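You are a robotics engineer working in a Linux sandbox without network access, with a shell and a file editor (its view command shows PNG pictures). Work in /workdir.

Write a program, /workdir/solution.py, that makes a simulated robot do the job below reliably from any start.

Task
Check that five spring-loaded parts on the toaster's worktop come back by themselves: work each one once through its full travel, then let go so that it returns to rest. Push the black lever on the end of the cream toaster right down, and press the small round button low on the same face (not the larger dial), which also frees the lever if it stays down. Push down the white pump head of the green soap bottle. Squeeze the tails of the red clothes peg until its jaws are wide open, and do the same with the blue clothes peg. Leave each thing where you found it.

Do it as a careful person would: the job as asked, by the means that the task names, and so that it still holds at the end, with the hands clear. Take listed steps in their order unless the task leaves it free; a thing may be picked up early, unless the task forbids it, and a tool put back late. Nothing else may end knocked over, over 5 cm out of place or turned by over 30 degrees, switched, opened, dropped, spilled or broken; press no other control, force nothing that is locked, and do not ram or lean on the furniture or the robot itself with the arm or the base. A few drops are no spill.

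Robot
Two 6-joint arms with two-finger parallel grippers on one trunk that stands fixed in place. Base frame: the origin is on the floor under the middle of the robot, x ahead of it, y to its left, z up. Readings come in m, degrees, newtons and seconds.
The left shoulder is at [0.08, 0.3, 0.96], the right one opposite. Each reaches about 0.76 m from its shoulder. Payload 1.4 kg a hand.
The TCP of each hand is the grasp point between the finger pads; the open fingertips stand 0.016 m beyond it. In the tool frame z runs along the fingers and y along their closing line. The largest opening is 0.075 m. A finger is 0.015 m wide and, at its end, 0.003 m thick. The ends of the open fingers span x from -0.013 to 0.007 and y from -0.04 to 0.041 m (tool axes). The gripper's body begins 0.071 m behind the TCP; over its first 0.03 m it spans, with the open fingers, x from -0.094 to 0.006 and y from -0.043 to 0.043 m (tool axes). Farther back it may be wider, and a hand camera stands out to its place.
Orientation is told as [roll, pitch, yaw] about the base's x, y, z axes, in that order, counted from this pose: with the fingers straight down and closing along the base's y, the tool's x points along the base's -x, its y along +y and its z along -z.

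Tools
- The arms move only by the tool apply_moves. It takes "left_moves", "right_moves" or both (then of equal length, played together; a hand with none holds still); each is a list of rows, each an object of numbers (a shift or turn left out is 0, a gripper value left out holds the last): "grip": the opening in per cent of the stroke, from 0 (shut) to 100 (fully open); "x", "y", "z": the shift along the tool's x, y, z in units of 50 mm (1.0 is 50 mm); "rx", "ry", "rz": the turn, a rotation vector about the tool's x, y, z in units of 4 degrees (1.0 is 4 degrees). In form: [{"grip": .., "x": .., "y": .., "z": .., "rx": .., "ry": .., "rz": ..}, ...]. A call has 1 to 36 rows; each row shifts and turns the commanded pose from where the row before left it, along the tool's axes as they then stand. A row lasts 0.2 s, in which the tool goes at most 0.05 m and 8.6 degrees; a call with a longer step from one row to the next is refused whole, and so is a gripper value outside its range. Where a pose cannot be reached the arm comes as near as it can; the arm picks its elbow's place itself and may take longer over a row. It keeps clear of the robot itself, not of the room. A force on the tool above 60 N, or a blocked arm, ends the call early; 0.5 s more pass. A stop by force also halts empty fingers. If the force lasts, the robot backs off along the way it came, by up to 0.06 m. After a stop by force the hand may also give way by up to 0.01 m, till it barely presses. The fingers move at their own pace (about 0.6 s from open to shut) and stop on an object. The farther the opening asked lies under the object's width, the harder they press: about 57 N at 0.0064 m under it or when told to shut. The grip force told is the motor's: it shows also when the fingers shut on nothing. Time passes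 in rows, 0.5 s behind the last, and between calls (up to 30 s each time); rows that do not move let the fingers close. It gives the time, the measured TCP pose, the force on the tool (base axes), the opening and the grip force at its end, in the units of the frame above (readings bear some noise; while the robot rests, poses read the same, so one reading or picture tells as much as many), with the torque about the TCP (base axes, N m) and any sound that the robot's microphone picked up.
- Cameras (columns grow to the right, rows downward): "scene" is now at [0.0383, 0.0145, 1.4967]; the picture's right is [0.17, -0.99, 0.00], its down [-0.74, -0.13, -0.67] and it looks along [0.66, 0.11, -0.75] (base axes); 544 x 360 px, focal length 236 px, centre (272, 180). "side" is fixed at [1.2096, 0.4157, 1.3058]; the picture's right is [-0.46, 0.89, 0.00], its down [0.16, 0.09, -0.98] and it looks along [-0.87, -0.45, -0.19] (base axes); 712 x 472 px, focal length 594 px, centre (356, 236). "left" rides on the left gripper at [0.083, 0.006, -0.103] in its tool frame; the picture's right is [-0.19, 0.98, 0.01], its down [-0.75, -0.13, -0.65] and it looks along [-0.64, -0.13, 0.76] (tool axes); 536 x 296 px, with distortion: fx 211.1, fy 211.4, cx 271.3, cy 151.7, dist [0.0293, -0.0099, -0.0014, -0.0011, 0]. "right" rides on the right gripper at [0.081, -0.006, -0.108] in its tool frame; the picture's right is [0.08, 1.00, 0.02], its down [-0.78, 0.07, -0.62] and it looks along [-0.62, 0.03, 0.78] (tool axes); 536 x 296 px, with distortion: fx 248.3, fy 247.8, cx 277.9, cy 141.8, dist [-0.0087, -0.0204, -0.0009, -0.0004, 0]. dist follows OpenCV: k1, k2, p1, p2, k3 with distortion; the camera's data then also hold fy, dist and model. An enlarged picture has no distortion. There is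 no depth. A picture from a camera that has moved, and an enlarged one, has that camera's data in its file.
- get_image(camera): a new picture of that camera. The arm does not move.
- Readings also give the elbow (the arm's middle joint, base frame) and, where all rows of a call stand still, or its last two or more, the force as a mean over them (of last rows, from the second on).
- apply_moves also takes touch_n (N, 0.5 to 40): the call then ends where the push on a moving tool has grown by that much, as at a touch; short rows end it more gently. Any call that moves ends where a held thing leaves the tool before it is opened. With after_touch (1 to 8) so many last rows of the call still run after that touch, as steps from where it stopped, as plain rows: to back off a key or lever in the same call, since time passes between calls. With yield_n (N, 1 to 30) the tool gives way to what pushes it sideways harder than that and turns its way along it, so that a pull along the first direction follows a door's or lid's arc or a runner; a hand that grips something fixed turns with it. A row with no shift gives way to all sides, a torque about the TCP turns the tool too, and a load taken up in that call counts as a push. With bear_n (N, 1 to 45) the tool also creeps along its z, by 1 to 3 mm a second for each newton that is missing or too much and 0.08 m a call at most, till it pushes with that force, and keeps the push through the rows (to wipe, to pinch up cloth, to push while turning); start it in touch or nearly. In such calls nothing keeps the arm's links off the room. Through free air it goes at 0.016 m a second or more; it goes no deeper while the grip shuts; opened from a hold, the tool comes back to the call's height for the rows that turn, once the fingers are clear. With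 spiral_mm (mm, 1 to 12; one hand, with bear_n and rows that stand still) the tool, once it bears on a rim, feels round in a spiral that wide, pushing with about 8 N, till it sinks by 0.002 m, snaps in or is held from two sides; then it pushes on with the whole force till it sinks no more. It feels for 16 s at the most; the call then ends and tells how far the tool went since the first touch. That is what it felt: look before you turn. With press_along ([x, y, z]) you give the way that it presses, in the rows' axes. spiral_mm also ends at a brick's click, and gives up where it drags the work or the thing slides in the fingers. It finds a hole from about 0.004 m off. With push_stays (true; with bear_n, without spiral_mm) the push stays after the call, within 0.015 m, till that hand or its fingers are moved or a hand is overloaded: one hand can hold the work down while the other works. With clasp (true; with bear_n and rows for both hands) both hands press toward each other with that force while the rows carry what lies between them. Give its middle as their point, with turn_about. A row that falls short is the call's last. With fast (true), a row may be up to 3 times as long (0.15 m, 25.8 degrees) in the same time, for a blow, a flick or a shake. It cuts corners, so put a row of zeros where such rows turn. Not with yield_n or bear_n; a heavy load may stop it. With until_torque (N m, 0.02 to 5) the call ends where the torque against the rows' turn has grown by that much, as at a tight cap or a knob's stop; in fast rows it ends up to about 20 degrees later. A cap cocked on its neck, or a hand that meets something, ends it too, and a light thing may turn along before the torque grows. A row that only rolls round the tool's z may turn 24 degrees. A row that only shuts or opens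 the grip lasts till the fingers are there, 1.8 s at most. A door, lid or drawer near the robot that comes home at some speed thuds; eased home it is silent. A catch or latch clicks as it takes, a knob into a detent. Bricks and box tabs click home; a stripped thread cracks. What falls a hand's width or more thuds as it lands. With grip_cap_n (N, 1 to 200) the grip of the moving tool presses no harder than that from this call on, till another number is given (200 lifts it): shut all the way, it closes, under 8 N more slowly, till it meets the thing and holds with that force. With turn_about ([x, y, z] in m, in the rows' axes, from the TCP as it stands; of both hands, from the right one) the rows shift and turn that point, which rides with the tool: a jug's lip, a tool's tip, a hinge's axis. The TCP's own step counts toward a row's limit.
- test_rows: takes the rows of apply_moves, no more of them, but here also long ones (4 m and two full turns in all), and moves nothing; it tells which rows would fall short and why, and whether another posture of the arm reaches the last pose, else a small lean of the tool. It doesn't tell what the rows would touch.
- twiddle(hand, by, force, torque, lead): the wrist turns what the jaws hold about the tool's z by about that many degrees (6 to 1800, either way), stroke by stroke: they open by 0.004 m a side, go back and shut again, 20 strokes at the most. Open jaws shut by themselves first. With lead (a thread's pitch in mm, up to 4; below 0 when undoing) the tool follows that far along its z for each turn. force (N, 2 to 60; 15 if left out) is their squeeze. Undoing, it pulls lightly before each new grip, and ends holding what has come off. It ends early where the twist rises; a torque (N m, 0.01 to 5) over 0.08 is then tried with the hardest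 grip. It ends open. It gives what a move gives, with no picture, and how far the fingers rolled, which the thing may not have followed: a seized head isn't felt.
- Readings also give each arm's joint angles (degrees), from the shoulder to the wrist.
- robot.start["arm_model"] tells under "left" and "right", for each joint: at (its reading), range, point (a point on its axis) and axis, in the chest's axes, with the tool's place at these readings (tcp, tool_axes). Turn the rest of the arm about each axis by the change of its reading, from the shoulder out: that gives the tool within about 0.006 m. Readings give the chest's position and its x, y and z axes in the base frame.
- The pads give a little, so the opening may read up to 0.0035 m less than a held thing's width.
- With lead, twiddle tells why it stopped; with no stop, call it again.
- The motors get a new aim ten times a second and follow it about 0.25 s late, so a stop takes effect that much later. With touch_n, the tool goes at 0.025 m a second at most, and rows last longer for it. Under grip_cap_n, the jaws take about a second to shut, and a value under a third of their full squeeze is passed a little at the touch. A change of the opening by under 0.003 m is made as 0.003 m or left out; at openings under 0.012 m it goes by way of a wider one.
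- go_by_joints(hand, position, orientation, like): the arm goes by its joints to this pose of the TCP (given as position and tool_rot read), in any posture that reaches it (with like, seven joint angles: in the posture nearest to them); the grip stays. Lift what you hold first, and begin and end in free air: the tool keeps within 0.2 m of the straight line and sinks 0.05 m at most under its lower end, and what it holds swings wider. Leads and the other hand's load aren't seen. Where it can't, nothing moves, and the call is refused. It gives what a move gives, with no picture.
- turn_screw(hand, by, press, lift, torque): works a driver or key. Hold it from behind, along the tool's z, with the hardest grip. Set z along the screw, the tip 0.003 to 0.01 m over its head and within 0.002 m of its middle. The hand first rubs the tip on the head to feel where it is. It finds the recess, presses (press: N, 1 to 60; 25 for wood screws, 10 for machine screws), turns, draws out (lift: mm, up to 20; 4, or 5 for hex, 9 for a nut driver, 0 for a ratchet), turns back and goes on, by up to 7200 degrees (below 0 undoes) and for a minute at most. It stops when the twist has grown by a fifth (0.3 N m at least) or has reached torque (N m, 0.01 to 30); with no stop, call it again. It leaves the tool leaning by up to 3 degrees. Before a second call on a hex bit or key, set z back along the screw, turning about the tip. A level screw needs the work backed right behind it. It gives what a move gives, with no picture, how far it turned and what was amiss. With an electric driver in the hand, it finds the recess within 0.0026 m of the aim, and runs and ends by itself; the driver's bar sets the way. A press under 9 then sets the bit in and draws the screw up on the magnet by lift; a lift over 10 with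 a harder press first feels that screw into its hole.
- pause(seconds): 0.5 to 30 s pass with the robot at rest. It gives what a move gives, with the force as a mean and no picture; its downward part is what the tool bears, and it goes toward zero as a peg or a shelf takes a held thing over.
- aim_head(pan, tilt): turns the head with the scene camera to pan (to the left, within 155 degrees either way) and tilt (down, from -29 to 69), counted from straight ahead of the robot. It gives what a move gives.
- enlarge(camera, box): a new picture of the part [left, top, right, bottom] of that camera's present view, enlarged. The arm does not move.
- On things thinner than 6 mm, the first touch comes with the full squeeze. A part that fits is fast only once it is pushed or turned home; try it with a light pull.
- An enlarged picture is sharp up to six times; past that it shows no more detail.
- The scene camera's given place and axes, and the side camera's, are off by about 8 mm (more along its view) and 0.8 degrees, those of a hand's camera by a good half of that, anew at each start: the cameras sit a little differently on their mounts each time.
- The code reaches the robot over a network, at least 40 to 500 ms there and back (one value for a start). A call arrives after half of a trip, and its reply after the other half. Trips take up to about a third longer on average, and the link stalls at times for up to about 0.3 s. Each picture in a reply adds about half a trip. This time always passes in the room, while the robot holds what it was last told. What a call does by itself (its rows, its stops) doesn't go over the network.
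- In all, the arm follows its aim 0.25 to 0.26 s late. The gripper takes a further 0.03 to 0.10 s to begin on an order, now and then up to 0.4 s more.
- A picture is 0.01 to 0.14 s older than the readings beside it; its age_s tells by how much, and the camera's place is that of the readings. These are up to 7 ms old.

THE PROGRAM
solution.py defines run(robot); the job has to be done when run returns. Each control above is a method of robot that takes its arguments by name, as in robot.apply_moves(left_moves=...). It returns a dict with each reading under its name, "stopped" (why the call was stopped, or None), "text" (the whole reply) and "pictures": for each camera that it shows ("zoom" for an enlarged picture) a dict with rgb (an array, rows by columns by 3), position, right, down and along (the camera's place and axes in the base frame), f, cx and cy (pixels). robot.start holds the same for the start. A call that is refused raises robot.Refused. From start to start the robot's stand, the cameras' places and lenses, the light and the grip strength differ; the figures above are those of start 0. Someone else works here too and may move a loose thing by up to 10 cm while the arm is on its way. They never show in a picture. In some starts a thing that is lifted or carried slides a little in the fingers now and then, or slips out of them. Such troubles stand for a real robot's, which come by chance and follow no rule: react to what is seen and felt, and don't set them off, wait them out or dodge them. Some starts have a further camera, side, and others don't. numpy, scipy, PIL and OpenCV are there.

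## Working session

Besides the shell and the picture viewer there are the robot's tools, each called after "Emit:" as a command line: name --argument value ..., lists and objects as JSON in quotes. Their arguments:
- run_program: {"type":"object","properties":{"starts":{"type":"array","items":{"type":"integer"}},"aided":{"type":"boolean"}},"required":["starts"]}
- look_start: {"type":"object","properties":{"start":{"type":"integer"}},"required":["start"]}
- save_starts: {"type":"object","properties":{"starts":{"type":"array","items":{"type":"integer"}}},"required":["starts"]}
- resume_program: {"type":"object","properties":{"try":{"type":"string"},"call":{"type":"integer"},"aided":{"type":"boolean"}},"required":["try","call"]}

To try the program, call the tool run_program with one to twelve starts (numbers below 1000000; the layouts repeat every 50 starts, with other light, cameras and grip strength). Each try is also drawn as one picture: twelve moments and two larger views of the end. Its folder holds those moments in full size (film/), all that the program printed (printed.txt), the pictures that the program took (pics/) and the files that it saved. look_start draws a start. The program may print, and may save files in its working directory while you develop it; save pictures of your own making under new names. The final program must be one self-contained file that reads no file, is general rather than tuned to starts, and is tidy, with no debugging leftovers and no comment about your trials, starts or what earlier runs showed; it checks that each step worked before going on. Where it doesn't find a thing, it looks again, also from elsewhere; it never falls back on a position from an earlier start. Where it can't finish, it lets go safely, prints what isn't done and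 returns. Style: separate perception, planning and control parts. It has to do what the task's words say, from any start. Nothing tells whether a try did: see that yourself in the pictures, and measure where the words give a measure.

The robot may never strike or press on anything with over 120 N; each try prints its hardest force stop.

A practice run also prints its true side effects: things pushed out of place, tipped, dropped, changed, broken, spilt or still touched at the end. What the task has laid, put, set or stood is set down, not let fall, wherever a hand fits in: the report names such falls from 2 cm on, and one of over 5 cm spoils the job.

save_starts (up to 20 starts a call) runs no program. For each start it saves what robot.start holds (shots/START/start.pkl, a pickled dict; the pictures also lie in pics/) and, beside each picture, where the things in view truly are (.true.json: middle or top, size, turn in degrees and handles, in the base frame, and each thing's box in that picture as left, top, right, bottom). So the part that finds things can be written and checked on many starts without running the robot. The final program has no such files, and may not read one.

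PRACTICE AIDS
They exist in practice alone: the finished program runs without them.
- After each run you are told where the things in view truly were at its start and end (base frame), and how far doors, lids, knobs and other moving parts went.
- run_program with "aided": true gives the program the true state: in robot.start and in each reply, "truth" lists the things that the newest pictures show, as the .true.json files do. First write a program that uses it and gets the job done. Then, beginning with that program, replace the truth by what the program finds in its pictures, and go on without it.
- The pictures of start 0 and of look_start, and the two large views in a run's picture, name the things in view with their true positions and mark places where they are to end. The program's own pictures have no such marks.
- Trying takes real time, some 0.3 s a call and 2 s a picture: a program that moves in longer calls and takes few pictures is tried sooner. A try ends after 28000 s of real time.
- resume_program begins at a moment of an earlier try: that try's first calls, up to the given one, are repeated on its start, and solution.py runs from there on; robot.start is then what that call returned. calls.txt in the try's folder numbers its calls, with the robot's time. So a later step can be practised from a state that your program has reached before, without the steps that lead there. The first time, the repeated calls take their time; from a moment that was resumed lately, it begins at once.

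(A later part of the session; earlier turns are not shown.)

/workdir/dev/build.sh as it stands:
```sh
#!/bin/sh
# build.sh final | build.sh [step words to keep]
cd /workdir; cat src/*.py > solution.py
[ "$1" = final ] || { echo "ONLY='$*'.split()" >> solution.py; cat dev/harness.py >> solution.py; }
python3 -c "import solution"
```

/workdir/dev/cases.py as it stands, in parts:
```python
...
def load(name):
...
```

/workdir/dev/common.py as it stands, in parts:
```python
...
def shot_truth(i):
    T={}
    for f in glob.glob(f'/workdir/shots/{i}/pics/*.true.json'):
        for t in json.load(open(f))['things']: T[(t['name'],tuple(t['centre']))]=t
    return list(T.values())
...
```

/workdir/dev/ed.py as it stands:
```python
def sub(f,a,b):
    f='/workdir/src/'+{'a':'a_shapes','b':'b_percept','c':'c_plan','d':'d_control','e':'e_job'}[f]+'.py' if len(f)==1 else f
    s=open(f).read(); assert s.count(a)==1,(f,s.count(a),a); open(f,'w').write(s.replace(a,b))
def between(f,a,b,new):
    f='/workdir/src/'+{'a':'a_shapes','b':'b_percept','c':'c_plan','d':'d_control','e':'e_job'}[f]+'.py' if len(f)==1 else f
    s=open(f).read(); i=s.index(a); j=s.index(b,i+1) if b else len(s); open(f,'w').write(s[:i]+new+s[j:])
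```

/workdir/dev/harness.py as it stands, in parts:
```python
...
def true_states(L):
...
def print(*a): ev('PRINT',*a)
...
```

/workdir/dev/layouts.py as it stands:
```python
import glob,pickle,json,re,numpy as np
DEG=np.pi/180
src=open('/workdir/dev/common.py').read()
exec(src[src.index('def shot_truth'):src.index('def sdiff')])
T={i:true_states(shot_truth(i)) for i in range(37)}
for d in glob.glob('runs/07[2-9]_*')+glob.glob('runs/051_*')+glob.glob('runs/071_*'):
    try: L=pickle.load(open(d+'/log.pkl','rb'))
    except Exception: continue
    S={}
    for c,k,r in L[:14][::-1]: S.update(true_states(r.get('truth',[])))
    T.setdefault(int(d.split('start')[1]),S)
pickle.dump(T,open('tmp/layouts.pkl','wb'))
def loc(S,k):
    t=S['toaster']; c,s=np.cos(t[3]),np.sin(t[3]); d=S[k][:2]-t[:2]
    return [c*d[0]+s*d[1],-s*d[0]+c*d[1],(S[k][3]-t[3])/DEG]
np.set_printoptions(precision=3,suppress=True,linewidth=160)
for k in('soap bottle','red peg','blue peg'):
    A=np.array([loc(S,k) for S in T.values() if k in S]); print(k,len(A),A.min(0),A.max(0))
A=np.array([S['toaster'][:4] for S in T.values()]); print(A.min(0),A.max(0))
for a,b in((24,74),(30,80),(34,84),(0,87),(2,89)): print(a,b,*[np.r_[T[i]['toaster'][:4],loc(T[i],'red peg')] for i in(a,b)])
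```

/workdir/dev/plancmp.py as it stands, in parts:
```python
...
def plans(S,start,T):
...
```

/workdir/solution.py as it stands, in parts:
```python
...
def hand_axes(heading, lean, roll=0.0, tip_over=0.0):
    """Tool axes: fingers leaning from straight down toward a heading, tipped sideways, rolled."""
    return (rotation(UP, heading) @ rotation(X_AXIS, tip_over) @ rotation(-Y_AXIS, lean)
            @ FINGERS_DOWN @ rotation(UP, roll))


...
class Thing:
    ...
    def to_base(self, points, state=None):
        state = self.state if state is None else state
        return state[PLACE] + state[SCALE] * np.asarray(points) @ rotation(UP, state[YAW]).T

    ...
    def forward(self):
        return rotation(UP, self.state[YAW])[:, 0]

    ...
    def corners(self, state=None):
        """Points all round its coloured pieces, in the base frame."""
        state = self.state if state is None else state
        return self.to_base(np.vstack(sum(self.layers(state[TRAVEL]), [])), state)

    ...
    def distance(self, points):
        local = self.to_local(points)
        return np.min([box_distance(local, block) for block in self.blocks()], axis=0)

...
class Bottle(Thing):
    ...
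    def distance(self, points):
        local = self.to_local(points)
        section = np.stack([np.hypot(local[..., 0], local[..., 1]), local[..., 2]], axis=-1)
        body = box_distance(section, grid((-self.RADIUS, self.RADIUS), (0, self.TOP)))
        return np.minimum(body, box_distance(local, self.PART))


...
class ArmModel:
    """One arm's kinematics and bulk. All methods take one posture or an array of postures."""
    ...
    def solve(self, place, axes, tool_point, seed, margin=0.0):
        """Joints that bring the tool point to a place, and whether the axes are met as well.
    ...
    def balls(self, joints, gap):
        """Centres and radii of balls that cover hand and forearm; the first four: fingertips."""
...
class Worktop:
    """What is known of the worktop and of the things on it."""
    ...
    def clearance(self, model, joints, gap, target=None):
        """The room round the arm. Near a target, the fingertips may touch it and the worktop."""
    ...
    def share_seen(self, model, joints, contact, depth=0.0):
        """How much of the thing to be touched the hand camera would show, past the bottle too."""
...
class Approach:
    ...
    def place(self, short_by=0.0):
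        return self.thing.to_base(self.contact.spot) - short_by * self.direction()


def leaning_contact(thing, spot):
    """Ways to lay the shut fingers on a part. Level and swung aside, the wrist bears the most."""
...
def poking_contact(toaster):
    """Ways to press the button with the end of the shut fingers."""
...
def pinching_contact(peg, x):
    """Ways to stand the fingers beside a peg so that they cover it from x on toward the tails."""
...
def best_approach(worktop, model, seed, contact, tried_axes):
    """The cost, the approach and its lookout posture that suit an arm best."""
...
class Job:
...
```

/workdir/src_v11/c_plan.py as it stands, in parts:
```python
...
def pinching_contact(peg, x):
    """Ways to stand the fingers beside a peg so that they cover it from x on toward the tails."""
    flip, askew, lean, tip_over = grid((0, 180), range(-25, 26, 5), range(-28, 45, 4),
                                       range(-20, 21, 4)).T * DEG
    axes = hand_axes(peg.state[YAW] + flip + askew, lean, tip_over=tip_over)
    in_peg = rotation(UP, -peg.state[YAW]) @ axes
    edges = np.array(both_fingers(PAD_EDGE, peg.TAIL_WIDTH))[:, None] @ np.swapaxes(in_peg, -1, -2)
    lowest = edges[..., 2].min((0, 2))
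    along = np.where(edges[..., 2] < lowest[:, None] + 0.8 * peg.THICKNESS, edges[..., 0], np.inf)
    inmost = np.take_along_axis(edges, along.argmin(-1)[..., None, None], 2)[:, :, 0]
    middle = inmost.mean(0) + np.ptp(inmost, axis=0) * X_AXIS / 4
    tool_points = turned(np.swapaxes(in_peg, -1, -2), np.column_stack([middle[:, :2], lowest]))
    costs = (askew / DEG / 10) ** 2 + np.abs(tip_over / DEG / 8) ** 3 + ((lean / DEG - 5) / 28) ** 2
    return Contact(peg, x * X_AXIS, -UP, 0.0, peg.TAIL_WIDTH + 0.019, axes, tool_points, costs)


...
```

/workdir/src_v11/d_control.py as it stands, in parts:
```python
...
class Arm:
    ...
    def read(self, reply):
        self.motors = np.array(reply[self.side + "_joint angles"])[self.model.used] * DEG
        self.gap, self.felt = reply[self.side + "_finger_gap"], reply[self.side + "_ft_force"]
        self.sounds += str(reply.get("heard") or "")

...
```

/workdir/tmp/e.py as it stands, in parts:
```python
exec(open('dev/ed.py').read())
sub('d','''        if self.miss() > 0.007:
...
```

```bash
cd /workdir && python3 - <<'E'
import pickle,numpy as np
T=pickle.load(open('tmp/layouts.pkl','rb'))
for b in range(87,92):
    d={a:np.abs(T[a]['blue peg'][[0,1,3]]-T[b]['blue peg'][[0,1,3]]).max() for a in range(37)}; a=min(d,key=d.get); print(b,a,round(d[a],3))
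E
cat > dev/mc.py <<'E'
import sys,pickle,numpy as np
sys.path.insert(0,'/workdir')
import solution as S
DEG=S.DEG
T=pickle.load(open('tmp/layouts.pkl','rb')); start=pickle.load(open('shots/0/start.pkl','rb'))
class R0: pass
def one(seed):
    g=np.random.default_rng(seed); r=R0(); r.start=start; J=S.Job(r); W=J.worktop
    t=T[g.choice(list(T))]['toaster'].copy(); W.toaster.state=t; W.height=t[2]
    box={'soap bottle':([-.231,.149,-150],[-.12,.262,-35]),'red peg':([-.225,.04,-60],[-.093,.135,60]),'blue peg':([-.22,-.12,-60],[-.093,.02,60])}
    while True:
        for th in W.things[1:]:
            x=g.uniform(*box[th.name]); th.state=np.r_[W.toaster.to_base([x[0],x[1],0]),t[3]+x[2]*DEG,1,0]
        if W.bottle.distance(W.pegs[0].corners()).min()>0.015 and W.pegs[1].distance(W.pegs[0].corners()).min()>0.02: break
    out={}
    for k in sys.argv[1]:
        W.toaster.state[5]=0.076*(k=='b')
        c={'l':lambda:S.leaning_contact(W.toaster,W.toaster.LEVER_TOP),'b':lambda:S.poking_contact(W.toaster),'p':lambda:S.leaning_contact(W.bottle,W.bottle.HEAD_TOP),'r':lambda:S.pinching_contact(W.pegs[0],.0275),'u':lambda:S.pinching_contact(W.pegs[1],.0275)}[k]()
        cost,ap,q,a=min([(*S.best_approach(W,a.model,a.rest,c,[]),a) for a in J.arms],key=lambda p:p[0])
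        info=[seed,round(cost,1),c.thing.state[[0,1,3]].round(3).tolist(),W.bottle.state[:2].round(3).tolist()]
        if np.isfinite(cost):
            qe,_=a.model.solve(ap.place(),ap.axes,ap.tool_point,q); R=ap.axes
            info+=[a.side[0],'tip',round(np.arcsin(R[2,1])/DEG),'askew',round(np.arcsin(R[:,1]@c.thing.forward())/DEG),'room',round(1e3*W.clearance(a.model,qe,c.gap,c.thing)),'seen',round(float(W.share_seen(a.model,qe[None],c)[0]),2)]
        out[k]=info
    return out
if __name__=='__main__':
    from multiprocessing import Pool
    A=Pool(2).map(one,range(int(sys.argv[2])))
    for k in sys.argv[1]:
        v=sorted([a[k] for a in A],key=lambda x:-x[1]); print(k,'cost quantiles 50/80/90/95',[v[int(len(v)*q)][1] for q in(.5,.2,.1,.05)])
        for x in v[:int(sys.argv[3])]: print('  ',*x)
E
python3 - <<'E'
import sys,pickle,numpy as np
sys.path.insert(0,'/workdir')
import solution as S
T=pickle.load(open('/workdir/tmp/layouts.pkl','rb')); W=S.Worktop(); a=[]
for i,s in T.items():
    if len(s)<4: continue
    for t in W.things: t.state=s[t.name]
    a.append((np.linalg.norm(s['red peg'][:2]-s['soap bottle'][:2]),W.bottle.distance(W.pegs[0].corners()).min(),np.linalg.norm(s['red peg'][:2]-s['blue peg'][:2]),W.pegs[1].distance(W.pegs[0].corners()).min()))
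print(np.sort(a,0)[:5].round(3))
E
OMP_NUM_THREADS=1 OPENBLAS_NUM_THREADS=1 timeout 560 python3 dev/mc.py r 200 14
```

```text
87 5 0.087
88 34 0.017
89 5 0.064
90 22 0.044
91 24 0.052
[[0.068 0.026 0.064 0.027]
 [0.068 0.027 0.07  0.027]
 [0.075 0.027 0.073 0.031]
 [0.079 0.028 0.073 0.032]
 [0.081 0.029 0.078 0.034]]
r cost quantiles 50/80/90/95 [np.float64(3.2), np.float64(6.5), np.float64(13.7), np.float64(24.1)]
   47 inf [0.632, -0.039, -1.518] [0.702, 0.082]
   142 inf [0.653, 0.007, -1.408] [0.66, 0.143]
   143 inf [0.646, 0.012, -1.075] [0.713, 0.06]
   166 inf [0.652, -0.024, -0.974] [0.67, 0.142]
   186 inf [0.642, 0.026, -1.348] [0.718, 0.116]
   191 inf [0.627, 0.021, -1.328] [0.673, 0.053]
   45 27.0 [0.621, 0.025, -0.218] [0.701, 0.117] l tip -20 askew -19 room 13 seen 0.97
   148 26.4 [0.629, 0.058, -0.136] [0.712, 0.119] l tip -20 askew -19 room 15 seen 0.97
   123 26.0 [0.592, 0.051, -0.566] [0.656, 0.079] l tip 16 askew 19 room 5 seen 0.97
   131 25.8 [0.482, 0.089, 0.019] [0.571, 0.106] l tip 20 askew 9 room 13 seen 0.99
   32 24.1 [0.593, 0.091, 0.245] [0.608, 0.157] l tip 16 askew 14 room 6 seen 0.97
   141 23.3 [0.558, 0.062, -1.098] [0.619, 0.071] l tip 16 askew -5 room 5 seen 1.0
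   164 21.5 [0.5, 0.157, -0.626] [0.546, 0.196] l tip 16 askew -10 room 5 seen 1.0
   114 20.0 [0.606, -0.01, -1.009] [0.635, 0.107] l tip 20 askew 0 room 20 seen 1.0
```

```bash
cd /workdir && python3 - <<'E'
import pickle,numpy as np
np.set_printoptions(precision=3,suppress=True,linewidth=170)
T=pickle.load(open('tmp/layouts.pkl','rb')); T={i:s for i,s in T.items() if i<37 or 87<=i<100}
for k in('toaster','soap bottle','red peg','blue peg'):
    x=np.array([s[k][0] for s in T.values() if k in s]); print(k,len(x),x.mean().round(3),x.std().round(3),np.sort(x)[-6:])
E
```

```text
toaster 42 0.581 0.028 [0.61  0.613 0.621 0.638 0.642 0.647]
soap bottle 42 0.588 0.047 [0.642 0.643 0.662 0.68  0.684 0.688]
red peg 41 0.515 0.042 [0.574 0.574 0.575 0.576 0.588 0.591]
blue peg 42 0.443 0.039 [0.49  0.496 0.496 0.501 0.516 0.539]
```

Emit:
save_starts --starts '[37,38,39,40,41,42,43,44,45,46,47,48,49]'

```text
shots/37: start.pkl, pics/000_scene.true.json, pics/000_right.true.json, pics/000_left.true.json, pics/000_side.true.json
shots/38: start.pkl, pics/000_scene.true.json, pics/000_right.true.json, pics/000_left.true.json, pics/000_side.true.json
shots/39: start.pkl, pics/000_scene.true.json, pics/000_right.true.json, pics/000_left.true.json, pics/000_side.true.json
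shots/40: start.pkl, pics/000_scene.true.json, pics/000_right.true.json, pics/000_left.true.json, pics/000_side.true.json
shots/41: start.pkl, pics/000_scene.true.json, pics/000_right.true.json, pics/000_left.true.json, pics/000_side.true.json
shots/42: start.pkl, pics/000_scene.true.json, pics/000_right.true.json, pics/000_left.true.json, pics/000_side.true.json
shots/43: start.pkl, pics/000_scene.true.json, pics/000_right.true.json, pics/000_left.true.json, pics/000_side.true.json
shots/44: start.pkl, pics/000_scene.true.json, pics/000_right.true.json, pics/000_left.true.json, pics/000_side.true.json
shots/45: start.pkl, pics/000_scene.true.json, pics/000_right.true.json, pics/000_left.true.json, pics/000_side.true.json
shots/46: start.pkl, pics/000_scene.true.json, pics/000_right.true.json, pics/000_left.true.json, pics/000_side.true.json
shots/47: start.pkl, pics/000_scene.true.json, pics/000_right.true.json, pics/000_left.true.json, pics/000_side.true.json
shots/48: start.pkl, pics/000_scene.true.json, pics/000_right.true.json, pics/000_left.true.json, pics/000_side.true.json
shots/49: start.pkl, pics/000_scene.true.json, pics/000_right.true.json, pics/000_left.true.json, pics/000_side.true.json
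```

```bash
cd /workdir && sed -i 's/range(37)/range(50)/' dev/layouts.py && python3 dev/layouts.py >/dev/null; cat > dev/realcost.py <<'E'
import sys; sys.path.insert(0,'/workdir/dev')
from plancmp import *
def two(i):
    start=pickle.load(open(f'shots/{i}/start.pkl','rb')); T=true_states(shot_truth(i)); b=plans(N,start,T)
    return i,' '.join(f"{k}:{v[0]}{v[1]}"+(f'/S{v[3]}' if k in 'lp' else '') if v else k+':NONE' for k,v in b.items()),T['red peg'][[0,1,3]].round(2) if 'red peg' in T else None
if __name__=='__main__':
    from multiprocessing import Pool
    for r in Pool(2).map(two,map(int,sys.argv[1:])): print(*r)
E
OMP_NUM_THREADS=1 OPENBLAS_NUM_THREADS=1 python3 dev/realcost.py $(seq 37 49)
```

```text
37 l:r8.1/S44 b:r1.2 p:l6.0/S48 r:l1.4 u:r0.7 [ 0.48  0.06 -0.37]
38 l:r7.3/S44 b:r1.4 p:l16.1/S35 r:l2.3 u:r1.9 [0.54 0.04 0.17]
39 l:r8.2/S44 b:r1.1 p:l5.9/S48 r:l9.6 u:r1.1 [0.48 0.14 0.14]
40 l:r9.9/S40 b:r1.6 p:l10.7/S42 r:l1.5 u:l1.5 [ 0.46  0.12 -0.38]
41 l:r5.4/S48 b:r0.9 p:l13.5/S37 r:l7.1 u:r0.4 [ 0.51  0.03 -0.42]
42 l:r9.1/S43 b:r1.8 p:l6.8/S48 r:l3.8 u:r3.6 [ 0.55  0.05 -0.12]
43 l:r6.5/S47 b:r1.3 p:l15.5/S36 r:l2.0 u:r0.5 [ 0.49  0.   -0.4 ]
44 l:r9.8/S40 b:r1.3 p:l8.1/S45 r:l3.3 u:r0.5 [ 0.58  0.09 -0.02]
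45 l:r9.7/S41 b:r2.1 p:l6.7/S48 r:r5.3 u:r6.9 [ 0.55  0.04 -1.71]
46 l:r7.0/S48 b:r1.4 p:l13.8/S35 r:l5.2 u:r1.6 [ 0.57  0.01 -0.38]
47 l:r10.8/S38 b:r1.1 p:l10.7/S42 r:l2.0 u:r1.8 [ 0.53  0.12 -0.84]
48 l:r10.8/S38 b:r1.5 p:l11.0/S41 r:l3.6 u:r1.4 [ 0.56  0.01 -0.26]
49 l:r9.7/S41 b:r1.6 p:l15.0/S33 r:l5.8 u:l1.4 [ 0.58  0.02 -0.65]
```

```bash
cd /workdir && sed -i 's/A=Pool(2).map(one,range(int(sys.argv\[2\])))/A=Pool(2).map(one,eval(sys.argv[2]))/' dev/mc.py && python3 - <<'E'
exec(open('dev/ed.py').read())
sub('c',"range(-28, 45, 4)","range(-28, 61, 4)")
sub('c',"""    costs = (askew / DEG / 10) ** 2 + np.abs(tip_over / DEG / 8) ** 3 + ((lean / DEG - 5) / 28) ** 2
""","""    costs = ((askew / DEG / 10) ** 2 + np.abs(tip_over / DEG / 8) ** 3 + ((lean / DEG - 5) / 28) ** 2
             + np.maximum(lean / DEG - 44, 0) / 3)
""")
E
sh dev/build.sh final; OMP_NUM_THREADS=1 OPENBLAS_NUM_THREADS=1 timeout 560 python3 dev/mc.py r "[47,142,143,166,186,191,45,148,123,131,32,141,164,114]" 14
```

```text
r cost quantiles 50/80/90/95 [np.float64(18.6), np.float64(25.6), inf, inf]
   142 inf [0.668, 0.019, -1.46] [0.682, 0.154]
   166 inf [0.652, -0.024, -0.974] [0.67, 0.142]
   123 25.6 [0.609, 0.066, -0.618] [0.675, 0.09] l tip 16 askew 14 room 6 seen 0.96
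   186 25.0 [0.642, 0.026, -1.348] [0.718, 0.116] l tip 20 askew -9 room 10 seen 1.0
   164 21.3 [0.518, 0.126, -0.696] [0.566, 0.161] l tip 16 askew -10 room 5 seen 1.0
   141 21.2 [0.524, 0.132, -0.958] [0.583, 0.149] l tip 16 askew -5 room 5 seen 1.0
   32 19.2 [0.569, 0.071, 0.262] [0.582, 0.137] r tip 12 askew -5 room 5 seen 1.0
   47 18.6 [0.584, -0.057, -1.518] [0.654, 0.064] l tip 12 askew -24 room 9 seen 0.95
   131 14.7 [0.486, 0.184, 0.159] [0.572, 0.213] l tip 4 askew -10 room 7 seen 0.99
   191 10.1 [0.535, -0.007, -1.24] [0.577, 0.028] r tip 12 askew 10 room 21 seen 0.66
   148 9.9 [0.581, 0.04, -0.136] [0.664, 0.101] l tip 8 askew 5 room 18 seen 0.99
   143 7.3 [0.575, 0.015, -1.075] [0.642, 0.063] l tip 8 askew -10 room 19 seen 1.0
   45 3.1 [0.55, 0.028, -0.218] [0.63, 0.12] l tip 4 askew 5 room 28 seen 1.0
   114 1.8 [0.513, 0.138, -0.8] [0.517, 0.258] l tip 4 askew 0 room 34 seen 1.0
```

```bash
cd /workdir && sed -e "s/t=T\[g.choice(list(T))\]/t=T[g.choice(sorted(T,key=lambda i:-T[i]['toaster'][0])[:4])]/" -e "s/if W.bottle.distance(W.pegs\[0\].corners()).min()>0.015/if W.pegs[0].state[0]>0.6 and W.bottle.distance(W.pegs[0].corners()).min()>0.025/" dev/mc.py > dev/mcfar.py; export OMP_NUM_THREADS=1 OPENBLAS_NUM_THREADS=1; timeout 280 python3 dev/mcfar.py r "range(50)" 12 | cut -c1-120; sed -i 's/range(-28, 61, 4)/range(-28, 45, 4)/' solution.py;  timeout 280 python3 dev/mcfar.py r "range(50)" 30 | grep -c " inf \["; sh dev/build.sh final
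```

```text
r cost quantiles 50/80/90/95 [np.float64(18.5), inf, inf, inf]
   0 inf [0.662, 0.012, -0.667] [0.631, 0.094]
   3 inf [0.631, 0.025, 0.065] [0.681, 0.117]
   5 inf [0.67, -0.013, -0.117] [0.666, 0.067]
   6 inf [0.653, -0.031, -0.473] [0.654, 0.102]
   9 inf [0.649, 0.013, -0.083] [0.67, 0.125]
   16 inf [0.65, 0.018, 0.178] [0.67, 0.14]
   18 inf [0.65, -0.025, -0.588] [0.683, 0.072]
   21 inf [0.646, 0.026, -0.998] [0.702, 0.106]
   22 inf [0.636, 0.012, 0.058] [0.695, 0.096]
   23 inf [0.662, -0.015, -0.138] [0.728, 0.118]
   29 inf [0.646, -0.01, -1.547] [0.718, 0.09]
   35 inf [0.643, -0.014, -0.025] [0.727, 0.11]
24
```

```bash
cd /workdir && cat > dev/reachmax.py <<'E'
import sys,pickle,numpy as np
sys.path.insert(0,'/workdir')
import solution as S
DEG=S.DEG; start=pickle.load(open('shots/0/start.pkl','rb')); m=S.ArmModel(start,'left'); W=S.Worktop(); W.height=0.91
print((m.low/DEG).round(),(m.high/DEG).round())
r=np.arange(0.45,0.8,0.005); h=-25*DEG
for lean in range(0,75,8):
    P=np.c_[0.08+r*np.cos(h),0.3+r*np.sin(h),np.full(len(r),0.91)]; A=np.tile(S.hand_axes(h,lean*DEG),(len(r),1,1))
    q,met=m.solve(P,A,np.array([-0.006,0,0.016]),np.array([0,20,90,60,90,0])*DEG,margin=6*DEG); i=np.flatnonzero(met).max()
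    c,rad=m.balls(q[i],0.0365); room=c[:,2]-0.91-rad; room[:4]=9; room[4:8]+=.012
    print(lean,r[i].round(3),(q[i]/DEG).round(),'room',(room.min()*1e3).round(),room.argmin())
E
python3 dev/reachmax.py
```

```text
[-146.  -86.   31.  -86.    4. -116.] [171. 116. 173.  86. 176. 116.]Traceback (most recent call last):
  File "/workdir/dev/reachmax.py", line 9, in <module>
    q,met=m.solve(P,A,np.array([-0.006,0,0.016]),np.array([0,20,90,60,90,0])*DEG,margin=6*DEG); i=np.flatnonzero(met).max()
                                                                                                  ~~~~~~~~~~~~~~~~~~~~~~~^^
    return umr_maximum(a, axis, None, out, keepdims, initial, where)
ValueError: zero-size array to reduction operation maximum which has no identity
```

```bash
cd /workdir && sed -i 's/r=np.arange(0.45/r=np.arange(0.3/' dev/reachmax.py && python3 dev/reachmax.py
```

```text
[-146.  -86.   31.  -86.    4. -116.] [171. 116. 173.  86. 176. 116.]
0 0.405 [24. 45. 54. 80. 90. -1.] room 39.0 7
8 0.46 [24. 54. 38. 80. 90. -1.] room 40.0 5
16 0.5 [24. 55. 37. 72. 90. -1.] room 38.0 5
24 0.54 [24. 56. 37. 63. 90. -1.] room 35.0 5
32 0.575 [24. 57. 37. 54. 89. -1.] room 32.0 5
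40 0.615 [24. 59. 37. 44. 89. -1.] room 17.0 33
48 0.65 [24. 61. 37. 33. 89. -1.] room -4.0 33
56 0.685 [24. 65. 37. 22. 89. -1.] room -28.0 33
64 0.71 [24. 67. 39. 11. 89. -0.] room -49.0 33
72 0.735 [24. 71. 37. -0. 89. -0.] room -70.0 33
```

```bash
cd /workdir && sed -i 's/range(-28, 61, 4)/range(-28, 53, 4)/' src/c_plan.py && sh dev/build.sh && rm -r src_v11a && cp src/* src_v11/
```

```text
(no output)
```

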